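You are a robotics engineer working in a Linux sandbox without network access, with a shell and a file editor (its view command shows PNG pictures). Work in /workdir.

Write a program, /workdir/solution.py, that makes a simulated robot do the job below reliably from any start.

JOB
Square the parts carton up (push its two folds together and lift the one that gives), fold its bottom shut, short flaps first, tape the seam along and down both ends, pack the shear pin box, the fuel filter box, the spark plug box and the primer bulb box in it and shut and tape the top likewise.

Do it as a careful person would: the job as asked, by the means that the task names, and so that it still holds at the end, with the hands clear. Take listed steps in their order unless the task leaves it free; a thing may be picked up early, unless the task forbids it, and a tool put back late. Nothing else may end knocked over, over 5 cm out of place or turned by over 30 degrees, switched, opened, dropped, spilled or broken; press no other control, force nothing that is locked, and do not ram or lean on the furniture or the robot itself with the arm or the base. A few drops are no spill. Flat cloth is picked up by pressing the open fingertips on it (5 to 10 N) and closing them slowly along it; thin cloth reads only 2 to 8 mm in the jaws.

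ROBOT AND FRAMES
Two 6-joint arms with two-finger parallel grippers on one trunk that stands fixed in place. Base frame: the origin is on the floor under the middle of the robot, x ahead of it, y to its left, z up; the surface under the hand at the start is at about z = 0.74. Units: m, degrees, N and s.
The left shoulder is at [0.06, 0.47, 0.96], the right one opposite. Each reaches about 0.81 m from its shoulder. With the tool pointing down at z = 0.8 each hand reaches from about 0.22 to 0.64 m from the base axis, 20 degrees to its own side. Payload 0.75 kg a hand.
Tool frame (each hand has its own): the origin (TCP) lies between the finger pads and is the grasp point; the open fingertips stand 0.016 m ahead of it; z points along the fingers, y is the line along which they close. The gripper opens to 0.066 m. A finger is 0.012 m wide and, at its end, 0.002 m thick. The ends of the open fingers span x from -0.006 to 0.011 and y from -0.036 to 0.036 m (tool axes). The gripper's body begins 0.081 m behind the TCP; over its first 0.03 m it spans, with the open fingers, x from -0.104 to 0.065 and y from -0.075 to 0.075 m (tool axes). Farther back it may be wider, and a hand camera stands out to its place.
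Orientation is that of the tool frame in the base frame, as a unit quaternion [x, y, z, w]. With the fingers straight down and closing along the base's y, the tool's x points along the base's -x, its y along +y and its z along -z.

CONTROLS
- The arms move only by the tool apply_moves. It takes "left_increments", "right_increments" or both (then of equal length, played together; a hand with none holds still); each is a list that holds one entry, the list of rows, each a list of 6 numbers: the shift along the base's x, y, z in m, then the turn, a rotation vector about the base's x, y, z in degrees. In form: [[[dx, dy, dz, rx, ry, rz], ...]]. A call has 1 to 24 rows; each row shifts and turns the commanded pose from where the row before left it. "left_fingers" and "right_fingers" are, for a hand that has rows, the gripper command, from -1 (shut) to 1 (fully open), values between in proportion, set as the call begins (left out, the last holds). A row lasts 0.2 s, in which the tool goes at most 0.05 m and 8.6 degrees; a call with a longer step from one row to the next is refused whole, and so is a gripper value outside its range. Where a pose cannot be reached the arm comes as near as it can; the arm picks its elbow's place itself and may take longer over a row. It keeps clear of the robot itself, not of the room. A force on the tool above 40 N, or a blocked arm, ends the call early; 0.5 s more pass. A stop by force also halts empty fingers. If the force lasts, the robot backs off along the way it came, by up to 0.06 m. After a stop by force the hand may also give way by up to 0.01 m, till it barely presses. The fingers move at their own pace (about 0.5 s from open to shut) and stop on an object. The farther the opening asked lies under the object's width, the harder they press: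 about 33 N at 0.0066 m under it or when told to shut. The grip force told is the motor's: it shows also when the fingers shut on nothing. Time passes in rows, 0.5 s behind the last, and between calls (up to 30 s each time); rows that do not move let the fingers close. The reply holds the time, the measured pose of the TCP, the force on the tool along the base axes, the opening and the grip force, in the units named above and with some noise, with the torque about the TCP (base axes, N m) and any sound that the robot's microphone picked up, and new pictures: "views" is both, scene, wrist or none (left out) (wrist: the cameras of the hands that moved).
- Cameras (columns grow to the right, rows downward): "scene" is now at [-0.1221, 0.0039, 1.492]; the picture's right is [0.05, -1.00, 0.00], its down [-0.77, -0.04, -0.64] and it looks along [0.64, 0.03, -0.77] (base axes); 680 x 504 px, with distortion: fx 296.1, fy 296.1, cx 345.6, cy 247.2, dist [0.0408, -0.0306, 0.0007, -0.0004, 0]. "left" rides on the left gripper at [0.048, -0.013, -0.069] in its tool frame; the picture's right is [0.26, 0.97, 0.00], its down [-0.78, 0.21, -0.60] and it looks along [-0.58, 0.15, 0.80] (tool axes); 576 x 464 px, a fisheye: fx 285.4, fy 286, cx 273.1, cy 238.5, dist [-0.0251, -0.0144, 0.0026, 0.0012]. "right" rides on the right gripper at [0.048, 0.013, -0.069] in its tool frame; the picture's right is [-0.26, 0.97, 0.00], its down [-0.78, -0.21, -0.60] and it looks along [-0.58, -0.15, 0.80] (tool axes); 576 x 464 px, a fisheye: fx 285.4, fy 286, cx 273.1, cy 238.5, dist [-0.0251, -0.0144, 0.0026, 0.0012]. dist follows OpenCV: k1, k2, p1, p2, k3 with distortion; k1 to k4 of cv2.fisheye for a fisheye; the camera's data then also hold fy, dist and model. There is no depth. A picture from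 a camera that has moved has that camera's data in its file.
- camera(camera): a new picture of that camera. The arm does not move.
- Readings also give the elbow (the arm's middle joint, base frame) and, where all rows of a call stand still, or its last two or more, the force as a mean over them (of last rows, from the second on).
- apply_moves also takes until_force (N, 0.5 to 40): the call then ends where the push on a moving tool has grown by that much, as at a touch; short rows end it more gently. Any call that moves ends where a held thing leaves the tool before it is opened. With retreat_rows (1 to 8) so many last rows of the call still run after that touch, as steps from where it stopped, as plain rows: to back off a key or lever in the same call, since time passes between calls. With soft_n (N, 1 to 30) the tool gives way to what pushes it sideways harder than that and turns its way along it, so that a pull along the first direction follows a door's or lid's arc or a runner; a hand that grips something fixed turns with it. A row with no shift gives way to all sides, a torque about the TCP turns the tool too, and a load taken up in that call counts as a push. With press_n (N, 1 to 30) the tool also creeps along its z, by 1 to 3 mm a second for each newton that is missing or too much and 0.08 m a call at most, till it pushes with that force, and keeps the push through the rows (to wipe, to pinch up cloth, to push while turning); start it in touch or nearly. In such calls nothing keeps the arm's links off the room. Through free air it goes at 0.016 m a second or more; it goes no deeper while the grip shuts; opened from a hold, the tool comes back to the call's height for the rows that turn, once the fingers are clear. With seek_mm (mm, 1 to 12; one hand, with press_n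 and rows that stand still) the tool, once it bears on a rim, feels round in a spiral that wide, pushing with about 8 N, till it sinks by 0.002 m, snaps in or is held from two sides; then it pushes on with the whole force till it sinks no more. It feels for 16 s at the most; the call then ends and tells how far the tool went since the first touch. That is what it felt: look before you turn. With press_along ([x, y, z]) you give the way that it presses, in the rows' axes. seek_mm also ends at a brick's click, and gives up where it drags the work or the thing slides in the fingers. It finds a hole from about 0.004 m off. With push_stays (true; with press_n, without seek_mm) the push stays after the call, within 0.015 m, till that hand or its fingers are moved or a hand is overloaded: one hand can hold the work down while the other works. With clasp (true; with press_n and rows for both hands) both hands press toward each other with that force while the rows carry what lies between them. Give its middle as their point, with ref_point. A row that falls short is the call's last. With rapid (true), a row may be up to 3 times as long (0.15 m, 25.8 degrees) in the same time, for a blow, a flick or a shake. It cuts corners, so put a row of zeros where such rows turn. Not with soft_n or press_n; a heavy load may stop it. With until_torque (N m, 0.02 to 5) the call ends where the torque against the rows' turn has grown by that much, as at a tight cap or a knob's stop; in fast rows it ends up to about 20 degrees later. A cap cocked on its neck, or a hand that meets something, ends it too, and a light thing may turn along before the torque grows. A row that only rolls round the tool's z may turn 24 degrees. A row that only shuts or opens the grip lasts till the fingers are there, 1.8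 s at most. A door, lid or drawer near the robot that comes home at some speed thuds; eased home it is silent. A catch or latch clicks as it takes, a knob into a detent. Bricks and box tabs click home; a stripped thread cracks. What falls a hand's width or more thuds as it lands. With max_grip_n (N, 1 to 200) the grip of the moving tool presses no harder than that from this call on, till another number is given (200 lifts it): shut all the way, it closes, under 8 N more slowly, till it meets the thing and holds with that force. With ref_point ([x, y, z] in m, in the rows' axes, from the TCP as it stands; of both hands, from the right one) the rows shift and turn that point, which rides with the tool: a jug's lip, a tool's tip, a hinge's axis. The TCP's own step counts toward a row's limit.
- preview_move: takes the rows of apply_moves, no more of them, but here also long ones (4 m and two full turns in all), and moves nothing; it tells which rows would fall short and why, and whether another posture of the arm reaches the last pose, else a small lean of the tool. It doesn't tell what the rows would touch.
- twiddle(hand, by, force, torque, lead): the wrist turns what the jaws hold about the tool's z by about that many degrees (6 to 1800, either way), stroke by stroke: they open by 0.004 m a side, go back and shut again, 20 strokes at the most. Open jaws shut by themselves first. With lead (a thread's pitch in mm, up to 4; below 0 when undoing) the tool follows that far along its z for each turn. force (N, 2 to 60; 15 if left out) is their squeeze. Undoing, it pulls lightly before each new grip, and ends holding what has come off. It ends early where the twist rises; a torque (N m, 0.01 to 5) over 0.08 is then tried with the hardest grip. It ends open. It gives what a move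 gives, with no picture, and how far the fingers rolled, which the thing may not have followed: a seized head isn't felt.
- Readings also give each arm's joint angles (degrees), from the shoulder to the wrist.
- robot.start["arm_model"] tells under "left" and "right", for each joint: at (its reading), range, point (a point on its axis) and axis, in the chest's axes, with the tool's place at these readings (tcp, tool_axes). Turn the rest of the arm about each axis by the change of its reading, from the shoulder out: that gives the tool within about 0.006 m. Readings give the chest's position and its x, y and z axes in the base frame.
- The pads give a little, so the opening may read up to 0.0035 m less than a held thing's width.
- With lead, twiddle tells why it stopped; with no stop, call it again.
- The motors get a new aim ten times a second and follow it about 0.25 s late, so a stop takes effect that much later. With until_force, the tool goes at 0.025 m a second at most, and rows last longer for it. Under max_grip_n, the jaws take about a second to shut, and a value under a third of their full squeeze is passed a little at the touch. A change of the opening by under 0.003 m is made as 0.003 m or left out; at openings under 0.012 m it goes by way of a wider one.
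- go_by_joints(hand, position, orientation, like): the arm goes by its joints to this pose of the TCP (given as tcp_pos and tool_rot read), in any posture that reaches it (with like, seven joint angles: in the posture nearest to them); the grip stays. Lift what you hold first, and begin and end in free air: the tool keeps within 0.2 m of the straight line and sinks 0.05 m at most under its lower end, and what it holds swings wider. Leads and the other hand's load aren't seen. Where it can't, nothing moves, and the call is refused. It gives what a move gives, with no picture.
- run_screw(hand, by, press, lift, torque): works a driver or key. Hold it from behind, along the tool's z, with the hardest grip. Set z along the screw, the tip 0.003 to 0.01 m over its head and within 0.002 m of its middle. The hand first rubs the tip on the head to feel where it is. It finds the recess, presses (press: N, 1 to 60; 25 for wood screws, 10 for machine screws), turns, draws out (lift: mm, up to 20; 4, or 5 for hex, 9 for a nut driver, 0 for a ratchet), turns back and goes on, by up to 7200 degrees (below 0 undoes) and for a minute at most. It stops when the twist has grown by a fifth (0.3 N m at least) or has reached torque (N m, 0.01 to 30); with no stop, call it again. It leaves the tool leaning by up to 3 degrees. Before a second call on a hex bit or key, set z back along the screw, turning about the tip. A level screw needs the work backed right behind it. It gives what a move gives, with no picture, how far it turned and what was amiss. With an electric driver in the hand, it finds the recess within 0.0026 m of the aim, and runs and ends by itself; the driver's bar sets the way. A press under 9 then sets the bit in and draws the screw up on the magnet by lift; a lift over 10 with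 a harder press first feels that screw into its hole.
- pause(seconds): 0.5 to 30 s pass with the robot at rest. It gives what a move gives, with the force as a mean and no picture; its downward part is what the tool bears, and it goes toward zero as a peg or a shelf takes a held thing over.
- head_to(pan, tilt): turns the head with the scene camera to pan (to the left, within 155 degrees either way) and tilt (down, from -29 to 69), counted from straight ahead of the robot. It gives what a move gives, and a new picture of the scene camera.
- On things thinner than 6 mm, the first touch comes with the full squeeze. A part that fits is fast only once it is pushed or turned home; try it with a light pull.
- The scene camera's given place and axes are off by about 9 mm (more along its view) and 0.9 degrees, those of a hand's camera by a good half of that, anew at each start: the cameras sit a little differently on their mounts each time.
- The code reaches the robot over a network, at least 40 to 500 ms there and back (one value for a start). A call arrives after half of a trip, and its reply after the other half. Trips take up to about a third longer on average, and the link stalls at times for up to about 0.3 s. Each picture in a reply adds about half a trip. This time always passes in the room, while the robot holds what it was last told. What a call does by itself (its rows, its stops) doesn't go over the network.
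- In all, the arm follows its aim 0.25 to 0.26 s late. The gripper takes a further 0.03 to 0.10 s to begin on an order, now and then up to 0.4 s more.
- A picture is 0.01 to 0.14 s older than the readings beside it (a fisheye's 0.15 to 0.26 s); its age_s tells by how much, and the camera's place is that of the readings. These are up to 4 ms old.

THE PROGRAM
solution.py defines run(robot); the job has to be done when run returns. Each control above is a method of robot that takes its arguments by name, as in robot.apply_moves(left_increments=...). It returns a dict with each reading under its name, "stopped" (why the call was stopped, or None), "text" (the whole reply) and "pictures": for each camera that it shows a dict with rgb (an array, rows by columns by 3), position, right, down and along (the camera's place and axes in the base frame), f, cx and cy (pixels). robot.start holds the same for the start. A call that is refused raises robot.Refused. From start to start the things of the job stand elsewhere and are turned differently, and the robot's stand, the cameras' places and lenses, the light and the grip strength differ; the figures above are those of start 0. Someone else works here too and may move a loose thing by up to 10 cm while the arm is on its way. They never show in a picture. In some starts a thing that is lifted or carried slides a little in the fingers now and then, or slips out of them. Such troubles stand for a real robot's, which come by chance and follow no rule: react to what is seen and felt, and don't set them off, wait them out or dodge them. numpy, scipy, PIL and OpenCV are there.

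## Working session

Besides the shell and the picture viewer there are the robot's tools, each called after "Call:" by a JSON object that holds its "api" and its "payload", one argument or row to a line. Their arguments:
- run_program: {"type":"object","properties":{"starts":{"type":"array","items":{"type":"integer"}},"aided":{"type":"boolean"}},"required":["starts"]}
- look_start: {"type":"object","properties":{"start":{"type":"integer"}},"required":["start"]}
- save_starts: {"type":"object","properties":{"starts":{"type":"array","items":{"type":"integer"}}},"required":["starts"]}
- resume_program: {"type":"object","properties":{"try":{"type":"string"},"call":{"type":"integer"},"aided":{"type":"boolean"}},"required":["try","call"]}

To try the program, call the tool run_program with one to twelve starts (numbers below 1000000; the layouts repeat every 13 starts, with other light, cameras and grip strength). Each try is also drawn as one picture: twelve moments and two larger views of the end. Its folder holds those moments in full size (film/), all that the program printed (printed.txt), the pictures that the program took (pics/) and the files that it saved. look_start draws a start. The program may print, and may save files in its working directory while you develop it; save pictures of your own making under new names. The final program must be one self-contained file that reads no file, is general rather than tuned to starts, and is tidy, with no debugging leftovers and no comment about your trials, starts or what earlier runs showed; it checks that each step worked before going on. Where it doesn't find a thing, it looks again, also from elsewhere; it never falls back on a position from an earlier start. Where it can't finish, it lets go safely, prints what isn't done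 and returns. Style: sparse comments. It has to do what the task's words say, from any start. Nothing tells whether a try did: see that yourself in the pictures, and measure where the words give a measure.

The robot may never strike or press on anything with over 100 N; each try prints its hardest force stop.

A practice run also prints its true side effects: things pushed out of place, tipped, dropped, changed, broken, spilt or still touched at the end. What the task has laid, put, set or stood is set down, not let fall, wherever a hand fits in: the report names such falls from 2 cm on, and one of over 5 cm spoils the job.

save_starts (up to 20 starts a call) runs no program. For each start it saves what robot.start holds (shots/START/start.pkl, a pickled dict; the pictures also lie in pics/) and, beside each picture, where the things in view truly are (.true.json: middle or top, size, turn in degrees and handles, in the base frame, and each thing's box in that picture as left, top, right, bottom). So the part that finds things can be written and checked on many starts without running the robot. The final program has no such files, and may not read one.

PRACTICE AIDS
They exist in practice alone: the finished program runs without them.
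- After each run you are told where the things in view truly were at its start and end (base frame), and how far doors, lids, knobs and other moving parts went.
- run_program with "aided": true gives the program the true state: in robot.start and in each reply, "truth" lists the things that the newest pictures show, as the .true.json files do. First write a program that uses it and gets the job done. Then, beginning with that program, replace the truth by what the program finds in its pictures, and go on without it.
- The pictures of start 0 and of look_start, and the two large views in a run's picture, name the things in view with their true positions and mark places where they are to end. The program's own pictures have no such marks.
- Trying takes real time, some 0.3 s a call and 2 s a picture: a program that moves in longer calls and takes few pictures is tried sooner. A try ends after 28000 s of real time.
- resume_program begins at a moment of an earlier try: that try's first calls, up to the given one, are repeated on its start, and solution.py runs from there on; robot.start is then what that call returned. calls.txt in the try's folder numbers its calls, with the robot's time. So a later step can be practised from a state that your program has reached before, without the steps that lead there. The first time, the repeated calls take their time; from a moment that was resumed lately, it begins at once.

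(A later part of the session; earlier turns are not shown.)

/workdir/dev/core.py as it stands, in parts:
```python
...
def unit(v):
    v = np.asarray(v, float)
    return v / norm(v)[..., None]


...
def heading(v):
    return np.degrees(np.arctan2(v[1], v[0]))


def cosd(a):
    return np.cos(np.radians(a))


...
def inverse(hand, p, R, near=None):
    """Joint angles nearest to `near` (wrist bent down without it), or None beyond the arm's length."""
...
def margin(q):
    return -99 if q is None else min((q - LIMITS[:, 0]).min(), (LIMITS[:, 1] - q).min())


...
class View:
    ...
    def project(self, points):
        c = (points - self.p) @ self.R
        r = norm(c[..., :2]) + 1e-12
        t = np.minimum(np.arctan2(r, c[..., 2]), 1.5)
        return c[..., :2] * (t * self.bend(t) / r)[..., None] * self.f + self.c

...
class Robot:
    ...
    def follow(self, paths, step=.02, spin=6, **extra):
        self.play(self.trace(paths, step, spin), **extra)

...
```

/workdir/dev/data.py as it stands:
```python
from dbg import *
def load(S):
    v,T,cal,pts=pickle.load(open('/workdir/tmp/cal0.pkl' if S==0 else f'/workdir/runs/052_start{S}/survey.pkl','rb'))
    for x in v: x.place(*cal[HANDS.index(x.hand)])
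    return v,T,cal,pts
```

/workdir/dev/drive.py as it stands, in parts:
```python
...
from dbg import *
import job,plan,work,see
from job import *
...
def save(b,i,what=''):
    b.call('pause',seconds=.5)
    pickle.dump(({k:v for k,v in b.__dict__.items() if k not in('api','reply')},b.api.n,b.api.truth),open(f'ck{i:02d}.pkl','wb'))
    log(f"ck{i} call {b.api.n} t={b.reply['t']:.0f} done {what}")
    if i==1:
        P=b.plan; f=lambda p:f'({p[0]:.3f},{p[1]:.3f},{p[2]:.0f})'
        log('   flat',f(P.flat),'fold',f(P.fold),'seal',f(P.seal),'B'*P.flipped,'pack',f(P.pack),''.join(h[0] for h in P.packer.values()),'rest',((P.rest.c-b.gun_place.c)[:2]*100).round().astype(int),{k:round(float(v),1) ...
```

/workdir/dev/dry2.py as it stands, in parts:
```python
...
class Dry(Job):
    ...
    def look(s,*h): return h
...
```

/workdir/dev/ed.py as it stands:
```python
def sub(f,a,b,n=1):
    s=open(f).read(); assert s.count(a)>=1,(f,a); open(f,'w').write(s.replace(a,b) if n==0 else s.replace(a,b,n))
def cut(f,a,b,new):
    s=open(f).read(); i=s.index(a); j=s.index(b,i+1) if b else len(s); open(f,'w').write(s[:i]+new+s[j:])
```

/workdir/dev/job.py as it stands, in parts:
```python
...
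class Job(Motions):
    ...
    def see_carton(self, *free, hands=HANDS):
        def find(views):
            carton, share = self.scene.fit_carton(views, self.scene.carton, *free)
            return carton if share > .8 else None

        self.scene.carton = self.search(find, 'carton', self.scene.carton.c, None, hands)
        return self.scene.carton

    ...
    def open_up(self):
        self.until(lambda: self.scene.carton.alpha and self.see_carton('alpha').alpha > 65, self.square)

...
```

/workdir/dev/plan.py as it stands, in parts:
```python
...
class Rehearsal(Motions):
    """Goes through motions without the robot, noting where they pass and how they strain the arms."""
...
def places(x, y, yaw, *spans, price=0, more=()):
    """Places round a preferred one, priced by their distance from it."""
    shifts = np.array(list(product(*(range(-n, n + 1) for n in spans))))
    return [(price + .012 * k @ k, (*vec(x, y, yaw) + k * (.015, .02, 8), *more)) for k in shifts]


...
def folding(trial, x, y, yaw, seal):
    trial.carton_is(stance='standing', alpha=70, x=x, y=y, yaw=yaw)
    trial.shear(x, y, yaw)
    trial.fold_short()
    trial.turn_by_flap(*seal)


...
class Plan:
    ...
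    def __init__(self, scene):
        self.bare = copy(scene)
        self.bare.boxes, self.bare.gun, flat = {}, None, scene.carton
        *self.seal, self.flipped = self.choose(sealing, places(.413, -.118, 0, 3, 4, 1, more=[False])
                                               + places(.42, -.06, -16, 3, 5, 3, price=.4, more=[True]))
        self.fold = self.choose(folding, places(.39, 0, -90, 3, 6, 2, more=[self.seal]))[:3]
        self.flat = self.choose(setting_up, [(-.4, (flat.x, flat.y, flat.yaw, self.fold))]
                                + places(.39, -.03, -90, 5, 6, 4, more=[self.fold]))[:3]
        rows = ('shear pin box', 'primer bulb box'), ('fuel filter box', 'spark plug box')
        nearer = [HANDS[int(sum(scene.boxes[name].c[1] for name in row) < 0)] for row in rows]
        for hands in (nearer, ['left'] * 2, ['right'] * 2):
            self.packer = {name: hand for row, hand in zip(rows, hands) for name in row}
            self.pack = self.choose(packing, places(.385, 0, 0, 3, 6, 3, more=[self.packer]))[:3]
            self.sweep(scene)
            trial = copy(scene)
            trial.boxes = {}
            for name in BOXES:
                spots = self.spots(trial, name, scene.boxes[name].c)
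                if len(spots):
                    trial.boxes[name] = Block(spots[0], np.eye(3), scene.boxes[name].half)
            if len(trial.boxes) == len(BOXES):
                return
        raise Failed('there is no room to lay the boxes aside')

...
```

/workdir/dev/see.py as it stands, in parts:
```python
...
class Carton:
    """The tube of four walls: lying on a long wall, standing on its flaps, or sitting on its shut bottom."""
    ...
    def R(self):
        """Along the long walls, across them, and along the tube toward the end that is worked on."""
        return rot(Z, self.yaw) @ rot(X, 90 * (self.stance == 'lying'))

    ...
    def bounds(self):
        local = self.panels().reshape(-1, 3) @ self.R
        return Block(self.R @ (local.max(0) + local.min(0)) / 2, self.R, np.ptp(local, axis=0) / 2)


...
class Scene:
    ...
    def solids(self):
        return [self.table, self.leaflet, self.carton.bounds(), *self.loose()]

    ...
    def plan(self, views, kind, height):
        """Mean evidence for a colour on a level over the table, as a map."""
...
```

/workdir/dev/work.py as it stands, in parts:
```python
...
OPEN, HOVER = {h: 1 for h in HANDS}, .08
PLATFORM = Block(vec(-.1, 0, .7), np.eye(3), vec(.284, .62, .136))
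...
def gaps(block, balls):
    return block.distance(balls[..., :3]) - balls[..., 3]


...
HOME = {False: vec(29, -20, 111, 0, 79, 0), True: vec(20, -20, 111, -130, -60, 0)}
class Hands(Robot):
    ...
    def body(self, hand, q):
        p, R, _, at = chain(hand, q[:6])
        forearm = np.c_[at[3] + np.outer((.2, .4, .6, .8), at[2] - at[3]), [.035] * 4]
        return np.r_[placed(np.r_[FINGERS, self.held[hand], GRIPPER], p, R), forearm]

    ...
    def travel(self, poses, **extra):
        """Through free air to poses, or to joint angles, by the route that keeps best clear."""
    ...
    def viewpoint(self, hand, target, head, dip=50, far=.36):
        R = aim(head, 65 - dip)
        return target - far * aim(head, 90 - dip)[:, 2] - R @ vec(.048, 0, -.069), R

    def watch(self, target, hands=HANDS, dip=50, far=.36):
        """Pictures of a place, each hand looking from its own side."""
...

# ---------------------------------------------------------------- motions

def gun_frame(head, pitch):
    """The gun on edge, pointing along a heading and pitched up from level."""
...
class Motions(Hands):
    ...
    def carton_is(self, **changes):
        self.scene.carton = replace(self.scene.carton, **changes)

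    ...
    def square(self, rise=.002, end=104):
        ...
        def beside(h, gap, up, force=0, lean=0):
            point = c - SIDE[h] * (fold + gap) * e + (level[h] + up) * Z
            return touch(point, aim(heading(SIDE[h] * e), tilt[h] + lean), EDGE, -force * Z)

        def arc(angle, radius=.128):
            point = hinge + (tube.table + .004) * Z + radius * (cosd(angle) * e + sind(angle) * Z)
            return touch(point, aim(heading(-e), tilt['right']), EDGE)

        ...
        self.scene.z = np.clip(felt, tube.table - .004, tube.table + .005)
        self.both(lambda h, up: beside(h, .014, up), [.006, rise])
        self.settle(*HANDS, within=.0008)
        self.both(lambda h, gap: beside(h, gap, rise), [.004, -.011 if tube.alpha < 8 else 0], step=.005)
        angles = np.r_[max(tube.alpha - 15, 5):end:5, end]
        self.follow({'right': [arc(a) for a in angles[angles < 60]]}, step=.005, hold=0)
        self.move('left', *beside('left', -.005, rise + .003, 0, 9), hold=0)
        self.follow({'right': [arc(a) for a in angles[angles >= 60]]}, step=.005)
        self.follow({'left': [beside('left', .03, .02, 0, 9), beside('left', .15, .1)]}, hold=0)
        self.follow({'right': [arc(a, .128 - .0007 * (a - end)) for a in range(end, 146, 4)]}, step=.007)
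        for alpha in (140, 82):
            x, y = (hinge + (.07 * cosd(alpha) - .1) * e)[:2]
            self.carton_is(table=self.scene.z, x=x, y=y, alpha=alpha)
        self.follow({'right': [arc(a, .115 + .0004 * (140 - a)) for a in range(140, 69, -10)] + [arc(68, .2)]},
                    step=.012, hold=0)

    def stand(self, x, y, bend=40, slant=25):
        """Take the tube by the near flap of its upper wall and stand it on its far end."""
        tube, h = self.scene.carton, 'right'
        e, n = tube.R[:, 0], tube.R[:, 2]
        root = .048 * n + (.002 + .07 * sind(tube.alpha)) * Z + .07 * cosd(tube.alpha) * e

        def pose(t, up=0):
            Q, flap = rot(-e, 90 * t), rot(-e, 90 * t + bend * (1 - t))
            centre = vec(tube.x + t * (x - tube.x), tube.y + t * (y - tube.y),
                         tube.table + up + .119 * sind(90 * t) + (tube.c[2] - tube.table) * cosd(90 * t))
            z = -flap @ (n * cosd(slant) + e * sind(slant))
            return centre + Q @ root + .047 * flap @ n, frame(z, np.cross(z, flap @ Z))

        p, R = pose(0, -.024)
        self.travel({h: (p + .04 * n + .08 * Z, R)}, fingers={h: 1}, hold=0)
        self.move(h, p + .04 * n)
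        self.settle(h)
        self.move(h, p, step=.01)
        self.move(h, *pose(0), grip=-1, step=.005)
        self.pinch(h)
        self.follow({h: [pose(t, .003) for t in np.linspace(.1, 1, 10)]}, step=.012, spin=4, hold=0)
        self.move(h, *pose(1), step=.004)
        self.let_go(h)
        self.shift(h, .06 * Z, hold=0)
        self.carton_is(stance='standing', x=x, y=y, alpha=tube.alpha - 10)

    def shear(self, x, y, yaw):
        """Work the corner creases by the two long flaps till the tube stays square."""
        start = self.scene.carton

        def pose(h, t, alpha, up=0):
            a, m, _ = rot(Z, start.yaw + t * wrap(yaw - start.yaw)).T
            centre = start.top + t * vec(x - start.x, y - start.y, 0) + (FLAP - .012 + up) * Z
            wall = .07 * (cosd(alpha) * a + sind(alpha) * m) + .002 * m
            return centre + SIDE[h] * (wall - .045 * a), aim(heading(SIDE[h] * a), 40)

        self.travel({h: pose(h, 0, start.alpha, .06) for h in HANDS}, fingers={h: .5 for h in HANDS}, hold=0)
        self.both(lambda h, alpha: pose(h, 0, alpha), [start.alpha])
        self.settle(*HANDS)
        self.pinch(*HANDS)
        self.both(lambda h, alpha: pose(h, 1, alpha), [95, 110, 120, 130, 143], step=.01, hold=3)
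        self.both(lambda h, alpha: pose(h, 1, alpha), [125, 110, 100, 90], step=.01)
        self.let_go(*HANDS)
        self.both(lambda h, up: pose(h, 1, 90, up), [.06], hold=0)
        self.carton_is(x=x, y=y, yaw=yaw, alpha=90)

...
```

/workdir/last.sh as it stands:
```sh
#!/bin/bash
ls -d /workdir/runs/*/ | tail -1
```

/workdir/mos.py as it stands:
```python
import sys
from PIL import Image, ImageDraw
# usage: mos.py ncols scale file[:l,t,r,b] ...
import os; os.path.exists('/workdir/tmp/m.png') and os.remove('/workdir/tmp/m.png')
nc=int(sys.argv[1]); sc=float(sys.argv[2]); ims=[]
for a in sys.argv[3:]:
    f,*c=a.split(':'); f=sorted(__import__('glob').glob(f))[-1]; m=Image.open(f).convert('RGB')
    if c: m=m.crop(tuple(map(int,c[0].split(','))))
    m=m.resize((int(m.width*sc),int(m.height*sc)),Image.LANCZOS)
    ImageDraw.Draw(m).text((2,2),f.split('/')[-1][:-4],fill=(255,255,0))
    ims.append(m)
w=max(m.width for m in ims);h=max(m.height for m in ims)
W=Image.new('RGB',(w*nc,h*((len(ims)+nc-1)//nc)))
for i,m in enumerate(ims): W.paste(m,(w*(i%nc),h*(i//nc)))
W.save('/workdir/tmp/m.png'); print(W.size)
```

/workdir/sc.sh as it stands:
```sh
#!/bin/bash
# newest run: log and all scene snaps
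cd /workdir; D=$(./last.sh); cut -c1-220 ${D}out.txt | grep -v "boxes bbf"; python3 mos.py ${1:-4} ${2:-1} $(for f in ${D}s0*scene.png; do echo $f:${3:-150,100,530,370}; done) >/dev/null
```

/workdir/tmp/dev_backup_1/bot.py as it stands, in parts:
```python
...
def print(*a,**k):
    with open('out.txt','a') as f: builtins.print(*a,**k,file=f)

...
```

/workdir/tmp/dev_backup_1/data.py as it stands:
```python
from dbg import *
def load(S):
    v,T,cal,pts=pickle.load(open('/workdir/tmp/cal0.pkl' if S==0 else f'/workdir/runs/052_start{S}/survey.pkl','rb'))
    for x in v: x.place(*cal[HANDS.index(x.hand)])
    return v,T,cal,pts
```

Call:
{"api": "resume_program", "payload": {
  "try": "054_start0",
  "call": 187,
  "aided": true
}}

```text
start 0: the program ran to its end; ended at 466 s after 67 calls; force stops 0; side effects: none; picture: runs/056_start0/film.png
truly, at the start (base frame, m): shear pin box middle [0.334, -0.263, 0.752], turned -90.0 degrees; parts carton inside top [0.304, 0.028, 0.813], turned -89.0 degrees; fuel filter box middle [0.548, 0.179, 0.758], turned 134.0 degrees; spark plug box middle [0.325, 0.206, 0.753], turned 172.0 degrees; primer bulb box middle [0.612, -0.16, 0.756], turned -104.0 degrees; parts carton back wall middle [0.348, -0.111, 0.751], turned to 178.0 degrees (shut 90.0, open 0.0); parts carton back bottom flap middle [0.264, -0.112, 0.751], turned to 0.0 degrees (shut 90.0, open 0.0); parts carton back top flap middle [0.431, -0.11, 0.751], turned to 0.0 degrees (shut 90.0, open 0.0); parts carton left wall middle [0.346, 0.059, 0.748], turned to 2.0 degrees (shut 90.0, open 0.0); parts carton left bottom flap middle [0.266, 0.058, 0.748], turned to 0.0 degrees (shut 90.0, open 0.0); parts carton front bottom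 flap middle [0.262, 0.028, 0.742], turned to 0.0 degrees (shut 90.0, open 0.0); parts carton front top flap middle [0.43, 0.03, 0.742], turned to 0.0 degrees (shut 90.0, open 0.0); parts carton left top flap middle [0.426, 0.06, 0.748], turned to 0.0 degrees (shut 90.0, open 0.0); red tape gun middle [0.445, -0.406, 0.769], turned 10.0 degrees
truly, at the end (base frame, m): parts carton middle [0.341, 0.319, 0.742], turned -87.0 degrees; shear pin box middle [0.391, -0.63, 0.752], turned 155.0 degrees; parts carton inside top [0.299, 0.317, 0.813], turned -87.0 degrees; fuel filter box middle [0.552, 0.255, 0.758], turned 156.0 degrees; spark plug box middle [0.328, 0.434, 0.753], turned 3.0 degrees; primer bulb box middle [0.561, -0.245, 0.756], turned -156.0 degrees; parts carton back wall middle [0.346, 0.23, 0.853], turned to 129.7 degrees (shut 90.0, open 0.0); parts carton back bottom flap middle [0.262, 0.225, 0.853], turned to 0.0 degrees (shut 90.0, open 0.0); parts carton right wall middle [0.349, 0.173, 0.796], turned to 50.3 degrees (shut 90.0, open 0.0); parts carton left bottom flap middle [0.258, 0.371, 0.799], turned to 0.0 degrees (shut 90.0, open 0.0); parts carton right bottom flap middle [0.269, 0.169, 0.796], turned to -0.0 degrees (shut 90.0, open 0.0); parts carton back top flap middle [0.429, 0.235, 0.853], turned to 0.0 degrees (shut 90.0, open 0.0); parts carton left wall middle [0.338, 0.376, 0.799], turned to 50.3 degrees (shut 90.0, open 0.0); parts carton right top flap middle [0.429, 0.178, 0.796], turned to -0.0 degrees (shut 90.0, open 0.0); parts carton left top flap middle [0.417, 0.381, 0.799], turned to 0.0 degrees (shut 90.0, open 0.0); parts carton front bottom flap middle [0.257, 0.315, 0.742], turned to 0.1 degrees (shut 90.0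, open 0.0)
truly, parts that move: parts carton back wall turns from 90 (shut) to 0 (open) degrees: 178 at the start, 75.8 to 178 on the way, 129.7 at the end; parts carton back bottom flap turns from 90 (shut) to 0 (open) degrees: 0 at the start, 0 to 0 on the way, 0 at the end; parts carton back top flap turns from 90 (shut) to 0 (open) degrees: 0 at the start, 0 to 0 on the way, 0 at the end; parts carton left wall turns from 90 (shut) to 0 (open) degrees: 2 at the start, 2 to 104.2 on the way, 50.3 at the end; parts carton left bottom flap turns from 90 (shut) to 0 (open) degrees: 0 at the start, 0 to 0 on the way, 0 at the end; parts carton front bottom flap turns from 90 (shut) to 0 (open) degrees: 0 at the start, 0 to 0.1 on the way, 0.1 at the end; parts carton front top flap turns from 90 (shut) to 0 (open) degrees: 0 at the start, 0 to 0 on the way, 0 at the end; parts carton left top flap turns from 90 (shut) to 0 (open) degrees: 0 at the start, 0 to 0 on the way, 0 at the end
```

```bash
cd /workdir; ./sc.sh
```

```text
   [209] fit lyi (355,102,-88.4) a56 s0 l0 r0 d(0,88,0.6) q0.97 | bw=125 lw=55 rw=55
   [232] fit lyi (361,279,-88.7) a31 s0 l0 r0 d(7,147,-0.3) q0.98 | bw=143 lw=37 rw=37
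   > trying again: the right hand does not reach [0.364 0.149 0.862]
   [253] fit lyi (353,271,-86.7) a49 s0 l0 r0 d(-9,-8,2.0) q0.97 | bw=130 lw=50 rw=50
FAILED squaring the carton | the right hand does not reach [0.364 0.149 0.862] | expect:144 < until:35 < open_up:176 < go:41 < run:21
[254] at l [ 242  396 1007] e[0 0 0] F[1 1 1] w66 | r [327  85 982] e[-1 -1  0] F[-2 -4 -2] w66
```

```bash
cd /workdir
cd dev; python3 - <<'EOF'
from ed import *
cut('work.py',"        self.follow({'left': [beside('left', .03, .02, 0, 9), beside('left', .15, .1)]}, hold=0)","    def stand(",'''        for alpha in (end, 52):
            x, y = (hinge + (.07 * cosd(alpha) - .1) * e)[:2]
            self.carton_is(table=self.scene.z, x=x, y=y, alpha=alpha)
        self.follow({'right': [arc(a) for a in (92, 80, 68, 56, 44)] + [arc(36, .15), arc(36, .19), arc(48, .24)]},
                    step=.01, hold=0)
        self.follow({'left': [beside('left', .015, .012, 0, 9), beside('left', .04, .1)]}, hold=0)

''')
sub('work.py',"self.carton_is(stance='standing', x=x, y=y, alpha=tube.alpha - 10)","self.carton_is(stance='standing', x=x, y=y)")
sub('job.py',".alpha > 65, self.square",".alpha > 40, self.square")
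sub('plan.py',"stance='standing', alpha=70,","stance='standing', alpha=50,")
sub('plan.py',"places(.39, -.03, -90, 5, 6, 4, more=[self.fold])","places(.405, -.03, -90, 5, 6, 4, more=[self.fold])")
sub('work.py',"[95, 110, 120, 130, 143]","[80, 95, 110, 120, 130, 143]")
EOF
NEW=1 python3 dry2.py 0; cd ..; cat > dev/cfg.json <<'EOF'
{"run":"054","step":6,"replan":"b.plan.flat=(.405,-.03,-90)"}
EOF
```

```text
layout 0
   flat (0.420,-0.030,-90) fold (0.390,0.000,-90) seal (0.413,-0.158,0)  pack (0.385,0.000,0) rrll rest [ 6 -6] {'table': 1.3}
      right shear pin box to [ 0.31 -0.33] 30
      left fuel filter box to [0.56 0.25] -24
      left spark plug box to [0.32 0.31] -31
      right primer bulb box to [ 0.44 -0.63] -23
      drag 0
      slide ('left', 'right') [  0.42  -0.03 -90.  ]
   > [] 0.0040000000000004025
   > [] 0.004000000000000625
      drag 0
   26s 278 plays
```

Call:
{"api": "resume_program", "payload": {
  "try": "054_start0",
  "call": 182,
  "aided": true
}}

```text
start 0: the program ran to its end; ended at 1168 s after 440 calls; force stops 0; side effects: none; picture: runs/057_start0/film.png
truly, at the start (base frame, m): shear pin box middle [0.334, -0.263, 0.752], turned -90.0 degrees; parts carton inside top [0.304, 0.028, 0.813], turned -89.0 degrees; fuel filter box middle [0.548, 0.179, 0.758], turned 134.0 degrees; spark plug box middle [0.325, 0.206, 0.753], turned 172.0 degrees; primer bulb box middle [0.612, -0.16, 0.756], turned -104.0 degrees; parts carton back wall middle [0.348, -0.111, 0.751], turned to 178.0 degrees (shut 90.0, open 0.0); parts carton back bottom flap middle [0.264, -0.112, 0.751], turned to 0.0 degrees (shut 90.0, open 0.0); parts carton back top flap middle [0.431, -0.11, 0.751], turned to 0.0 degrees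 (shut 90.0, open 0.0); parts carton left wall middle [0.346, 0.059, 0.748], turned to 2.0 degrees (shut 90.0, open 0.0); parts carton left bottom flap middle [0.266, 0.058, 0.748], turned to 0.0 degrees (shut 90.0, open 0.0); parts carton front bottom flap middle [0.262, 0.028, 0.742], turned to 0.0 degrees (shut 90.0, open 0.0); parts carton front top flap middle [0.43, 0.03, 0.742], turned to 0.0 degrees (shut 90.0, open 0.0); parts carton left top flap middle [0.426, 0.06, 0.748], turned to 0.0 degrees (shut 90.0, open 0.0); red tape gun middle [0.445, -0.406, 0.769], turned 10.0 degrees
truly, at the end (base frame, m): parts carton middle [0.38, -0.081, 0.79], turned 7.0 degrees; parts carton back top flap middle [0.394, -0.188, 0.838], turned to 90.6 degrees (shut 90.0, open 0.0); parts carton left top flap middle [0.324, -0.16, 0.831], turned to 94.3 degrees (shut 90.0, open 0.0); parts carton back wall middle [0.399, -0.223, 0.79], turned to 90.4 degrees (shut 90.0, open 0.0); parts carton front top flap middle [0.384, -0.116, 0.838], turned to 90.6 degrees (shut 90.0, open 0.0); parts carton left wall middle [0.288, -0.165, 0.79], turned to 89.6 degrees (shut 90.0, open 0.0); parts carton right top flap middle [0.455, -0.144, 0.832], turned to 94.1 degrees (shut 90.0, open 0.0); red tape gun middle [0.448, -0.412, 0.769], turned 9.0 degrees
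truly, parts that move: parts carton back wall turns from 90 (shut) to 0 (open) degrees: 178 at the start, 45 to 178 on the way, 90.4 at the end; parts carton back bottom flap turns from 90 (shut) to 0 (open) degrees: 0 at the start, -16.2 to 90.4 on the way, 90 at the end; parts carton back top flap turns from 90 (shut) to 0 (open) degrees: 0 at the start, -95.8 to 90.7 on the way, 90.6 at the end; parts carton left wall turns from 90 (shut) to 0 (open) degrees: 2 at the start, 2 to 135 on the way, 89.6 at the end; parts carton left bottom flap turns from 90 (shut) to 0 (open) degrees: 0 at the start, -0.3 to 162.4 on the way, 89.8 at the end; parts carton front bottom flap turns from 90 (shut) to 0 (open) degrees: 0 at the start, -0.2 to 90.1 on the way, 90 at the end; parts carton front top flap turns from 90 (shut) to 0 (open) degrees: 0 at the start, -97.4 to 90.6 on the way, 90.6 at the end; parts carton left top flap turns from 90 (shut) to 0 (open) degrees: 0 at the start, -1.5 to 164.7 on the way, 94.3 at the end
```

```bash
cd /workdir; ./sc.sh
```

```text
   [186] fit lyi (356,-46,-89.0) a0 s0 l0 r0 d(1,-1,0.5) q0.96 | bw=178 lw=2 rw=2
   [197] fit lyi (403,-30,-91.2) a0 s0 l0 r0 d(-2,0,-1.2) q0.95 | bw=178 lw=2 rw=2
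ck7 call 198 t=345 done drawing the flat carton up
   [221] fit lyi (405,-10,-91.9) a44 s0 l0 r0 d(2,-8,-0.8) q0.96 | bw=136 lw=44 rw=44
ck8 call 222 t=397 done squaring the carton
   [239] fit sta (420,4,-93.5) a39 s0 l0 r0 d(30,4,-1.6) q0.95 | bbf=-5 bw=142 ftf=1 ltf=-1 lw=38 rtf=1 rw=38
ck9 call 240 t=427 done standing the carton up
   [255] fit sta (392,-1,-89.0) a86 s0 l0 r0 d(2,-1,1.0) q0.94 | bbf=-5 bw=94 fbf=1 ftf=1 ltf=-1 lw=86 rbf=-1 rtf=1 rw=86
ck10 call 256 t=454 done making the carton stay square
   [270] fit sta (392,-4,-88.6) a86 s75 l-1 r-1 d(0,-2,0.4) q0.96 | bbf=-5 bw=92 lbf=89 ltf=-1 lw=88 rbf=84 rtf=1 rw=88
ck11 call 271 t=484 done folding the short bottom flaps
   [287] fit sta (400,-144,1.0) a86 s75 l-2 r1 d(2,-6,1.0) q0.96 | bbf=-6 bw=93 ftf=1 lbf=89 ltf=-1 lw=87 rbf=84 rtf=1 rw=87
ck12 call 288 t=512 done turning the carton for taping
   [301] fit sta (398,-140,6.4) a86 s75 l90 r90 d(-3,4,5.5) q0.97 | bbf=90 btf=-1 bw=90 fbf=87 ftf=3 lbf=90 ltf=-1 lw=90 rbf=90 rtf=1 rw=90
  !! call 319 heard: rip
  !! call 320 heard: rip
  !! call 321 heard: rip
  !! call 322 heard: rip
  !! call 325 heard: rip, rip, rip
  !! call 327 heard: rip
  !! call 332 heard: rip
  !! call 333 heard: snap
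   > ['heard: rip', 'heard: rip', 'heard: rip', 'heard: rip', 'heard: rip, rip, rip', 'heard: rip', 'heard: rip', 'heard: snap'] -0.0005688990782124932
   [347] fit sta (397,-143,4.9) a86 s75 l89 r88 d(-1,-3,-1.5) q0.96 | bbf=90 bw=90 fbf=90 ftf=1 lbf=90 ltf=-1 lw=90 rbf=90 rtf=1 rw=90
ck13 call 348 t=656 done shutting and taping the bottom
   [363] fit sit (385,-2,1.8) a86 s2 l2 r1 d(-0,-2,1.8) q0.98 | bbf=90 bw=90 fbf=90 ftf=1 lbf=90 ltf=-1 lw=90 rbf=90 rtf=1 rw=90
ck14 call 364 t=692 done turning the carton over
   [375] fit sit (381,-4,2.5) a86 s2 l-47 r-48 d(-3,-2,0.7) q0.97 | bbf=90 btf=-49 bw=90 fbf=90 ftf=-50 lbf=90 ltf=-1 lw=90 rbf=90 rtf=1 rw=90
ck15 call 376 t=714 done spreading the top flaps
   > shear pin box [ 0.002  0.    -0.002] [-0.   2.6  0. ]
   [409] fit sit (382,-4,2.7) a86 s2 l-46 r-48 d(1,0,0.2) q0.97 | bbf=90 btf=-49 bw=90 fbf=90 ftf=-50 lbf=90 ltf=-1 lw=90 rbf=90 rtf=1 rw=90
ck16 call 410 t=772 done packing the shear pin box
   > fuel filter box [-0.0008 -0.      0.0035] [-0.  -0.2  0. ]
   [440] fit sit (382,-4,2.6) a86 s2 l-47 r-48 d(-0,-0,-0.1) q0.97 | bbf=90 btf=-49 bw=90 fbf=90 ftf=-50 lbf=90 ltf=-1 lw=90 rbf=90 rtf=1 rw=90
ck17 call 441 t=822 done packing the fuel filter box
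   > spark plug box [-0.002  -0.      0.0055] [ 0.  -0.6  0. ]
   [472] fit sit (382,-4,2.8) a86 s2 l-47 r-48 d(-0,-0,0.2) q0.96 | bbf=90 btf=-49 bw=90 fbf=90 ftf=-50 lbf=90 ltf=-1 lw=90 rbf=90 rtf=1 rw=90
ck18 call 473 t=875 done packing the spark plug box
   > primer bulb box [ 0.0005  0.     -0.0037] [ 0.  -1.2  0. ]
   [506] fit sit (381,-5,3.1) a86 s2 l-47 r-48 d(-0,-0,0.3) q0.96 | bbf=90 btf=-49 bw=90 fbf=90 ftf=-50 lbf=90 ltf=-1 lw=90 rbf=90 rtf=1 rw=90
ck19 call 507 t=930 done packing the primer bulb box
   [521] fit sit (400,-141,1.6) a86 s2 l-47 r-46 d(2,-3,1.6) q0.96 | bbf=90 btf=-49 bw=90 fbf=90 ftf=-50 lbf=90 ltf=-1 lw=90 rbf=90 rtf=1 rw=90
ck20 call 522 t=960 done moving the carton for taping
   [536] fit sit (400,-146,0.6) a86 s87 l-49 r-44 d(-1,-4,-1.1) q0.96 | bbf=90 btf=-49 bw=90 fbf=90 ftf=-50 lbf=90 ltf=91 lw=90 rbf=90 rtf=94 rw=90
ck21 call 537 t=989 done folding the short top flaps
   [550] fit sit (398,-152,7.3) a86 s87 l90 r90 d(-2,-6,6.8) q0.97 | bbf=90 btf=90 bw=90 fbf=90 ftf=91 lbf=90 ltf=94 lw=90 rbf=90 rtf=94 rw=90
  !! call 571 heard: rip, rip
  !! call 572 heard: rip
  !! call 573 heard: rip
  !! call 576 heard: rip, rip, rip
  !! call 578 heard: rip, rip
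  !! call 584 heard: snap
   > ['heard: rip, rip', 'heard: rip', 'heard: rip', 'heard: rip, rip, rip', 'heard: rip, rip', 'heard: snap'] -0.003020909754421531
   [598] fit sit (395,-158,8.4) a86 s87 l105 r86 d(-3,-6,1.0) q0.97 | bbf=90 btf=91 bw=90 fbf=90 ftf=91 lbf=90 ltf=94 lw=90 rbf=90 rtf=94 rw=90
ck22 call 599 t=1135 done shutting and taping the top
ck23 call 618 t=1163 done putting the tape gun back
ck24 call 621 t=1168 done taking the hands away
```

View /workdir/runs/057_start0/film.png

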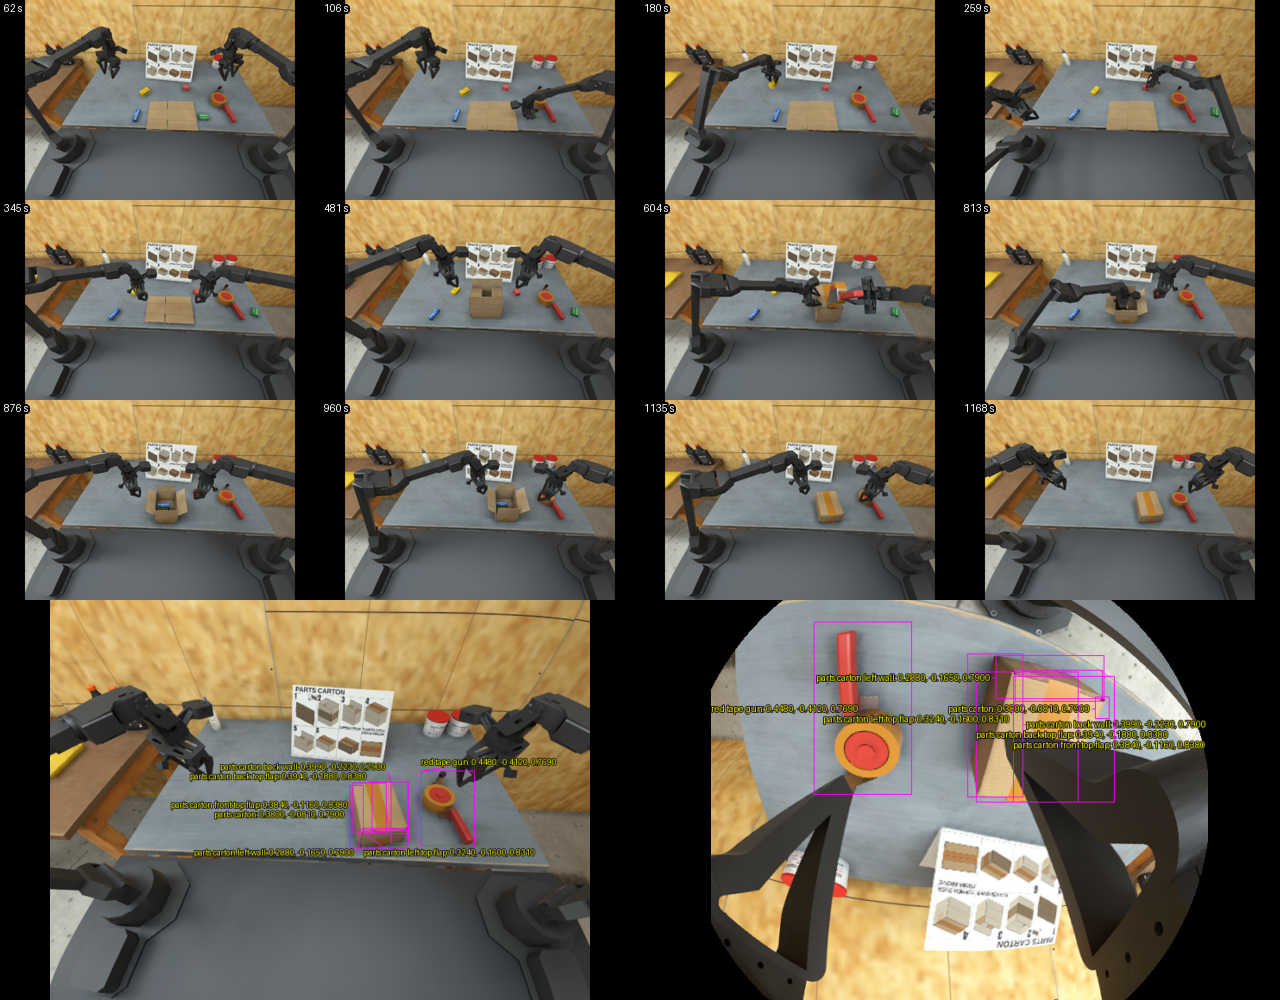

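```bash
cd /workdir
ls runs/057_start0/pics | tail -30 | tr '\n' ' '; ls runs/057_start0/film
```

```text
576_scene.json 576_scene.png 588_left.json 588_left.png 589_right.json 589_right.png 591_scene.json 591_scene.png 603_right.json 603_right.png 606_right.json 606_right.png 610_right.json 610_right.png 652_left.json 652_left.png 653_right.json 653_right.png 655_scene.json 655_scene.png 658_right.json 658_right.png 662_right.json 662_right.png 672_right.json 672_right.png 674_scene.json 674_scene.png 677_scene.json 677_scene.png 00_62s.png
01_106s.png
02_180s.png
03_259s.png
04_345s.png
05_481s.png
06_604s.png
07_813s.png
08_876s.png
09_960s.png
10_1135s.png
11_1168s.png
```

```bash
cd /workdir/dev; cat > unfold.py <<'EOF'
from dbg import *
from see import *
def unfold(views,c,px=.001):
    """lid and end walls, unfolded; best view per face"""
    a,m,_=c.R.T; top=c.top+.003*Z; w=np.arange(-.085,.085,px); out=[]
    for n,origin,d,L in ((-a,top-.104*a-.11*Z,Z,.11),(Z,top-.104*a,a,.208),(a,top+.104*a,-Z,.11)):
        P=origin+np.arange(0,L,px)[None,:,None]*d-w[:,None,None]*m; mid=P.mean((0,1))
        v=max(views,key=lambda v:unit(v.p-mid)@n*(unit(mid-v.p)@v.R[:,2]>.6))
        out.append(cv2.remap(v.rgb,v.project(P).astype(np.float32),None,cv2.INTER_LINEAR)); out[-1][:,0]=(0,255,0)
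    return np.hstack(out)
def walls(b):
    c=b.scene.carton; a,m,_=c.R.T; views=[]
    for h,tg,head,dip,far in (('left',c.top-.104*a-.03*Z,c.yaw-35,40,.25),('right',c.top+.104*a-.03*Z,c.yaw+145,55,.2),('right',c.top,c.yaw+60,65,.26)):
        b.travel({h:b.viewpoint(h,tg,head,dip,far)},fingers={h:1}); views+=b.look(h)
    pickle.dump((views,c),open(f'walls{b.api.n}.pkl','wb'))
    from PIL import Image
    Image.fromarray(np.vstack([cv2.resize(unfold(views,c),(1284,510))[100:410],cv2.resize(np.hstack([v.rgb for v in views]),(1284,345))])).save(f'walls{b.api.n}.png')
EOF
sed -i 's/^import job,plan,work,see/import job,plan,work,see,unfold/' drive.py
cat > cfg.json <<'EOF'
{"run":"057","step":24,"replan":"b.see_carton(); unfold.walls(b)"}
EOF
```

```text
(no output)
```

Call:
{"api": "resume_program", "payload": {
  "try": "057_start0",
  "call": 621,
  "aided": true
}}

```text
start 0: the program ran to its end; ended at 1180 s after 8 calls; force stops 0; side effects: none; picture: runs/058_start0/film.png
truly, at the start (base frame, m): shear pin box middle [0.334, -0.263, 0.752], turned -90.0 degrees; parts carton inside top [0.304, 0.028, 0.813], turned -89.0 degrees; fuel filter box middle [0.548, 0.179, 0.758], turned 134.0 degrees; spark plug box middle [0.325, 0.206, 0.753], turned 172.0 degrees; primer bulb box middle [0.612, -0.16, 0.756], turned -104.0 degrees; parts carton back wall middle [0.348, -0.111, 0.751], turned to 178.0 degrees (shut 90.0, open 0.0); parts carton back bottom flap middle [0.264, -0.112, 0.751], turned to 0.0 degrees (shut 90.0, open 0.0); parts carton back top flap middle [0.431, -0.11, 0.751], turned to 0.0 degrees (shut 90.0, open 0.0); parts carton left wall middle [0.346, 0.059, 0.748], turned to 2.0 degrees (shut 90.0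, open 0.0); parts carton left bottom flap middle [0.266, 0.058, 0.748], turned to 0.0 degrees (shut 90.0, open 0.0); parts carton front bottom flap middle [0.262, 0.028, 0.742], turned to 0.0 degrees (shut 90.0, open 0.0); parts carton front top flap middle [0.43, 0.03, 0.742], turned to 0.0 degrees (shut 90.0, open 0.0); parts carton left top flap middle [0.426, 0.06, 0.748], turned to 0.0 degrees (shut 90.0, open 0.0); red tape gun middle [0.445, -0.406, 0.769], turned 10.0 degrees
truly, at the end (base frame, m): parts carton middle [0.381, -0.081, 0.79], turned 7.0 degrees; parts carton left top flap middle [0.324, -0.161, 0.832], turned to 94.1 degrees (shut 90.0, open 0.0); parts carton left wall middle [0.289, -0.165, 0.79], turned to 89.6 degrees (shut 90.0, open 0.0); parts carton front top flap middle [0.385, -0.117, 0.838], turned to 90.6 degrees (shut 90.0, open 0.0); parts carton back top flap middle [0.395, -0.188, 0.838], turned to 90.5 degrees (shut 90.0, open 0.0); parts carton back wall middle [0.399, -0.224, 0.79], turned to 90.4 degrees (shut 90.0, open 0.0); red tape gun middle [0.447, -0.41, 0.769], turned 10.0 degrees
truly, parts that move: parts carton back wall turns from 90 (shut) to 0 (open) degrees: 178 at the start, 45 to 178 on the way, 90.4 at the end; parts carton back bottom flap turns from 90 (shut) to 0 (open) degrees: 0 at the start, -16.2 to 90.4 on the way, 90 at the end; parts carton back top flap turns from 90 (shut) to 0 (open) degrees: 0 at the start, -96 to 90.6 on the way, 90.5 at the end; parts carton left wall turns from 90 (shut) to 0 (open) degrees: 2 at the start, 2 to 135 on the way, 89.6 at the end; parts carton left bottom flap turns from 90 (shut) to 0 (open) degrees: 0 at the start, -0.3 to 162.4 on the way, 89.7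 at the end; parts carton front bottom flap turns from 90 (shut) to 0 (open) degrees: 0 at the start, -0.2 to 90.1 on the way, 90 at the end; parts carton front top flap turns from 90 (shut) to 0 (open) degrees: 0 at the start, -98 to 90.6 on the way, 90.6 at the end; parts carton left top flap turns from 90 (shut) to 0 (open) degrees: 0 at the start, -1.5 to 163.4 on the way, 94.1 at the end
```

```bash
cd /workdir; D=$(./last.sh); cat ${D}out.txt; cp ${D}walls*.png tmp/m.png
```

```text
   [625] fit sit (395,-159,7.6) a86 s87 l105 r86 d(0,-2,-0.8) q0.97 | bbf=90 btf=90 bw=90 fbf=90 ftf=91 lbf=90 ltf=94 lw=90 rbf=90 rtf=94 rw=90
FAILED  | the right hand does not reach [ 0.547 -0.171  0.917] | solve:39 < angles:81 < travel:95 < walls:14 < <module>:1 < go:37
[629] at l [ 186 -120  931] e[-1 -1 -1] F[  1 -13   2] w66 | r [ 299 -295 1015] e[ 0  0 -1] F[ 2  1 -1] w66cp: cannot stat '/workdir/runs/058_start0/walls*.png': No such file or directory
```

View /workdir/tmp/m.png

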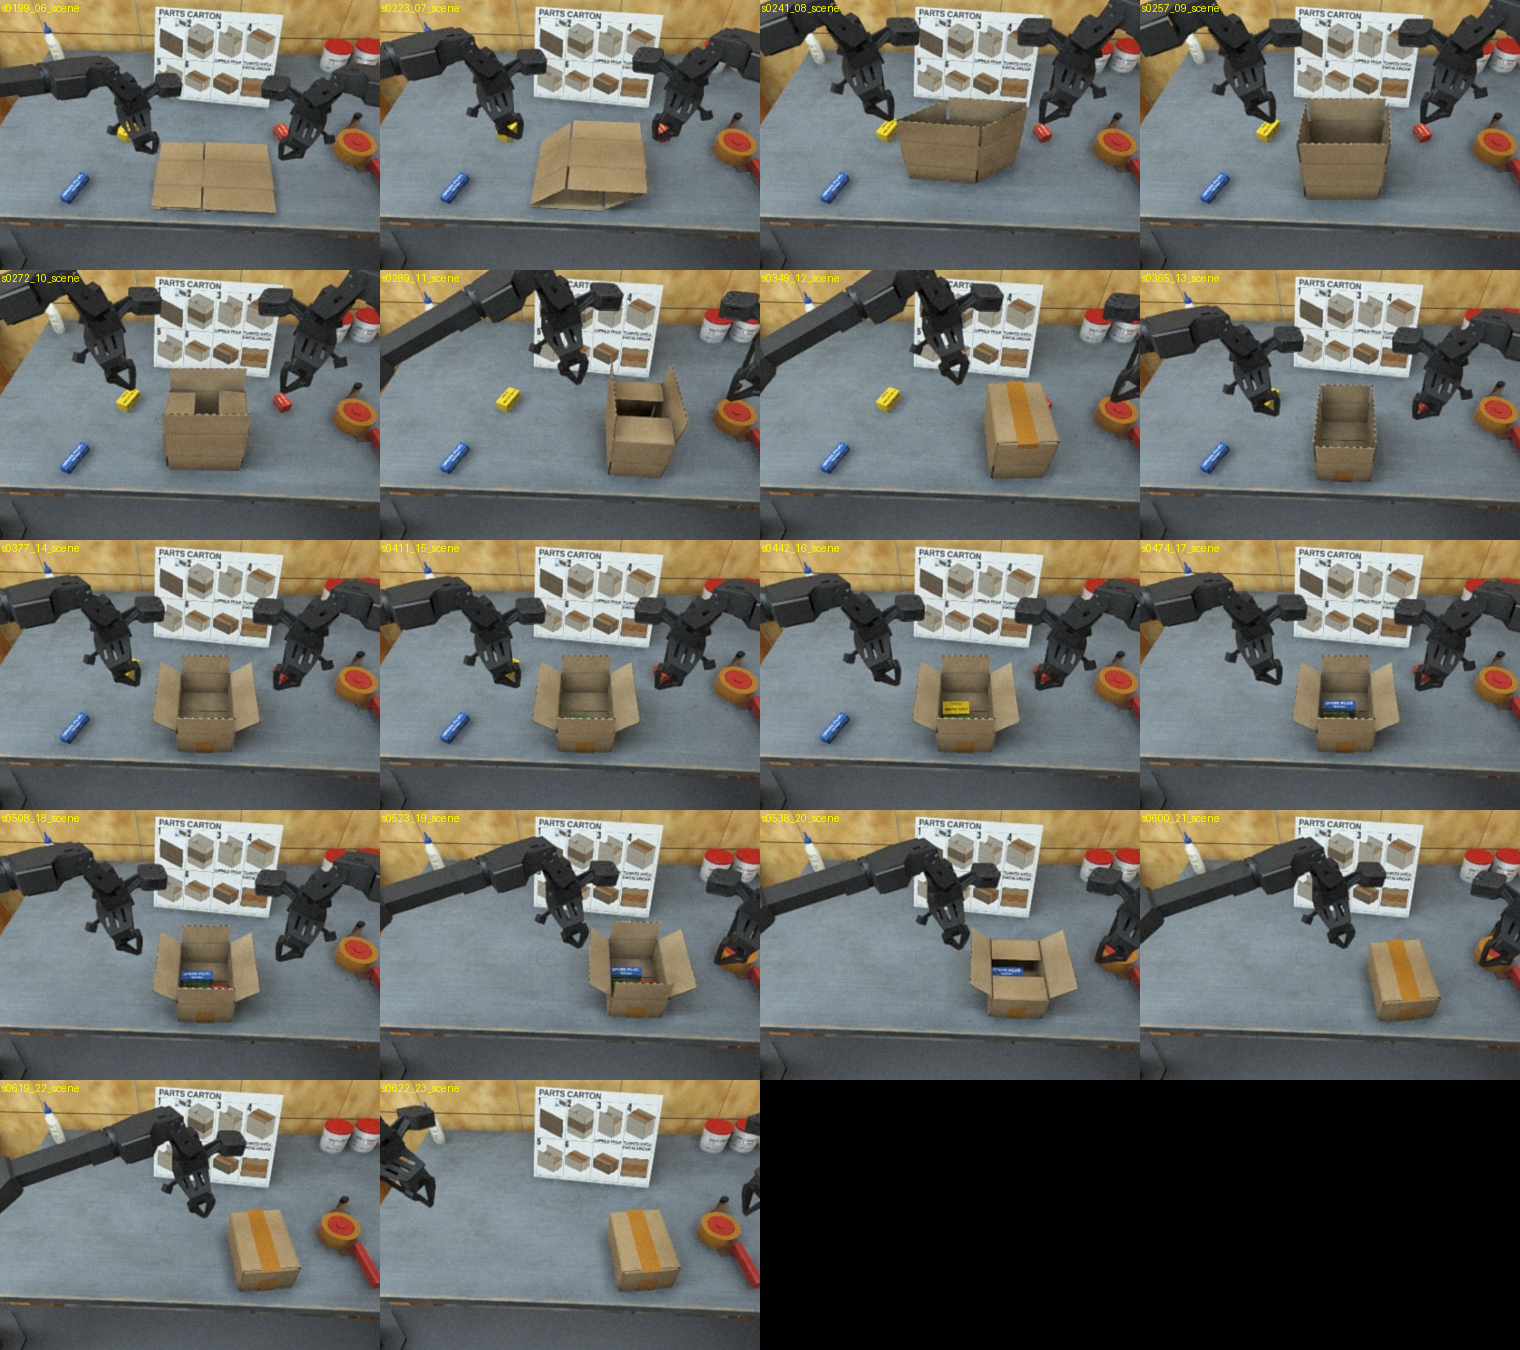

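```bash
cd /workdir/dev; cat > t13.py <<'EOF'
from data import *
from plan import *
for S,place in ((0,(.398,-.14,6)),(1,(.413,-.158,6)),(9,(.398,-.198,-2)),(3,(.435,-.02,-10))):
  sc=pickle.load(open(f'../tmp/scene{S}.pkl','rb')); sc.boxes={}; sc.gun=None
  for stance in ('standing','sitting'):
    c=sc.carton=Carton(stance,sc.z,*place,90,90,90,90); a=c.R[:,0]
    for s in (1,-1):
        tg=c.top+s*.104*a-.03*Z; res=[]
        for h in HANDS:
          for head,dip,far in product(range(-80,81,10),range(20,71,10),(.18,.24)):
            t=Rehearsal(sc); p,R=t.viewpoint(h,tg,heading(-s*a)+head,dip,far); q=inverse(h,p,R)
            if margin(q)<8 or q[2]<32: continue
            B=t.body(h,q)
            if min(gaps(k,B).min() for k in (PLATFORM,sc.leaflet,sc.table,c.bounds()))<.025: continue
            res.append((round(cosd(head)*cosd(dip),2),h,head,dip,far))
        print(S,stance,s,sorted(res)[::-1][:3])
EOF
python3 t13.py
```

```text
0 standing 1 [(np.float64(0.32), 'right', -70, 20, 0.24), (np.float64(0.3), 'right', -70, 30, 0.24), (np.float64(0.26), 'right', -70, 40, 0.24)]
0 standing -1 [(np.float64(0.94), 'right', 0, 20, 0.24), (np.float64(0.94), 'right', 0, 20, 0.18), (np.float64(0.93), 'right', 10, 20, 0.24)]
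0 sitting 1 [(np.float64(0.41), 'right', -50, 50, 0.18), (np.float64(0.38), 'right', -40, 60, 0.18), (np.float64(0.38), 'right', -60, 40, 0.18)]
0 sitting -1 [(np.float64(0.94), 'right', 0, 20, 0.24), (np.float64(0.93), 'right', 10, 20, 0.24), (np.float64(0.93), 'right', -10, 20, 0.24)]
1 standing 1 [(np.float64(0.26), 'right', -70, 40, 0.18), (np.float64(0.22), 'right', -70, 50, 0.18), (np.float64(0.17), 'right', -70, 60, 0.18)]
1 standing -1 [(np.float64(0.94), 'right', 0, 20, 0.24), (np.float64(0.94), 'right', 0, 20, 0.18), (np.float64(0.93), 'right', 10, 20, 0.24)]
1 sitting 1 [(np.float64(0.38), 'right', -60, 40, 0.18), (np.float64(0.34), 'right', 10, 70, 0.18), (np.float64(0.34), 'right', 0, 70, 0.18)]
1 sitting -1 [(np.float64(0.94), 'right', 0, 20, 0.24), (np.float64(0.93), 'right', 10, 20, 0.24), (np.float64(0.93), 'right', -10, 20, 0.24)]
9 standing 1 [(np.float64(0.49), 'right', -10, 60, 0.18), (np.float64(0.49), 'right', -40, 50, 0.18), (np.float64(0.49), 'right', -50, 40, 0.18)]
9 standing -1 [(np.float64(0.94), 'right', 0, 20, 0.24), (np.float64(0.94), 'right', 0, 20, 0.18), (np.float64(0.93), 'right', 10, 20, 0.24)]
9 sitting 1 [(np.float64(0.59), 'right', -40, 40, 0.18), (np.float64(0.5), 'right', 0, 60, 0.18), (np.float64(0.49), 'right', -10, 60, 0.18)]
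9 sitting -1 [(np.float64(0.94), 'right', 0, 20, 0.24), (np.float64(0.93), 'right', 10, 20, 0.24), (np.float64(0.93), 'right', -10, 20, 0.24)]
3 standing 1 [(np.float64(0.32), 'right', -70, 20, 0.24), (np.float64(0.3), 'right', -70, 30, 0.24), (np.float64(0.16), 'right', -80, 20, 0.24)]
3 standing -1 [(np.float64(0.94), 'right', 0, 20, 0.24), (np.float64(0.94), 'right', 0, 20, 0.18), (np.float64(0.94), 'left', 0, 20, 0.24)]
3 sitting 1 [(np.float64(0.32), 'right', -70, 20, 0.24), (np.float64(0.3), 'right', -70, 30, 0.24), (np.float64(0.26), 'right', -70, 40, 0.24)]
3 sitting -1 [(np.float64(0.94), 'right', 0, 20, 0.24), (np.float64(0.94), 'left', 0, 20, 0.24), (np.float64(0.93), 'right', 10, 20, 0.24)]
```

```bash
cd /workdir/dev; python3 - <<'EOF'
from ed import *
sub('work.py','''

# ---------------------------------------------------------------- motions''','''
    def face(self, target, normal):
        """A picture of a wall, from as nearly in front of it as a hand can get."""
        options = []
        for h, aside, dip, far in product(HANDS, range(-80, 81, 10), range(20, 71, 10), (.18, .24)):
            q = inverse(h, *self.viewpoint(h, target, heading(-normal) + aside, dip, far))
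            if margin(q) > 8 and q[2] > 30:
                room = min(gaps(block, self.body(h, q)).min() for block in [PLATFORM, *self.scene.solids()])
                options.append((min(cosd(aside) * cosd(dip), .75) + .002 * dip + .01 * (h == 'right') - (room < .03), h, q))
        _, h, q = max(options, key=lambda option: option[0])
        self.travel({other: q if other == h else HOME[False] for other in HANDS}, fingers=OPEN)
        return self.look(h)


# ---------------------------------------------------------------- motions''')
cut('unfold.py',"    for h,tg,head","    pickle.dump","    views=b.watch(c.c)+b.face(c.top-.104*a-.03*Z,-a)+b.face(c.top+.104*a-.03*Z,a)\n")
sub('unfold.py',"np.hstack([v.rgb for v in views]),","np.hstack([v.rgb for v in views[1:]]),")
sub('unfold.py',"def walls(b):\n    c=b.scene.carton;","def walls(b):\n    c=b.see_carton();")
EOF
cat > cfg.json <<'EOF'
{"run":"057","step":24,"replan":"unfold.walls(b)"}
EOF
```

```text
(no output)
```

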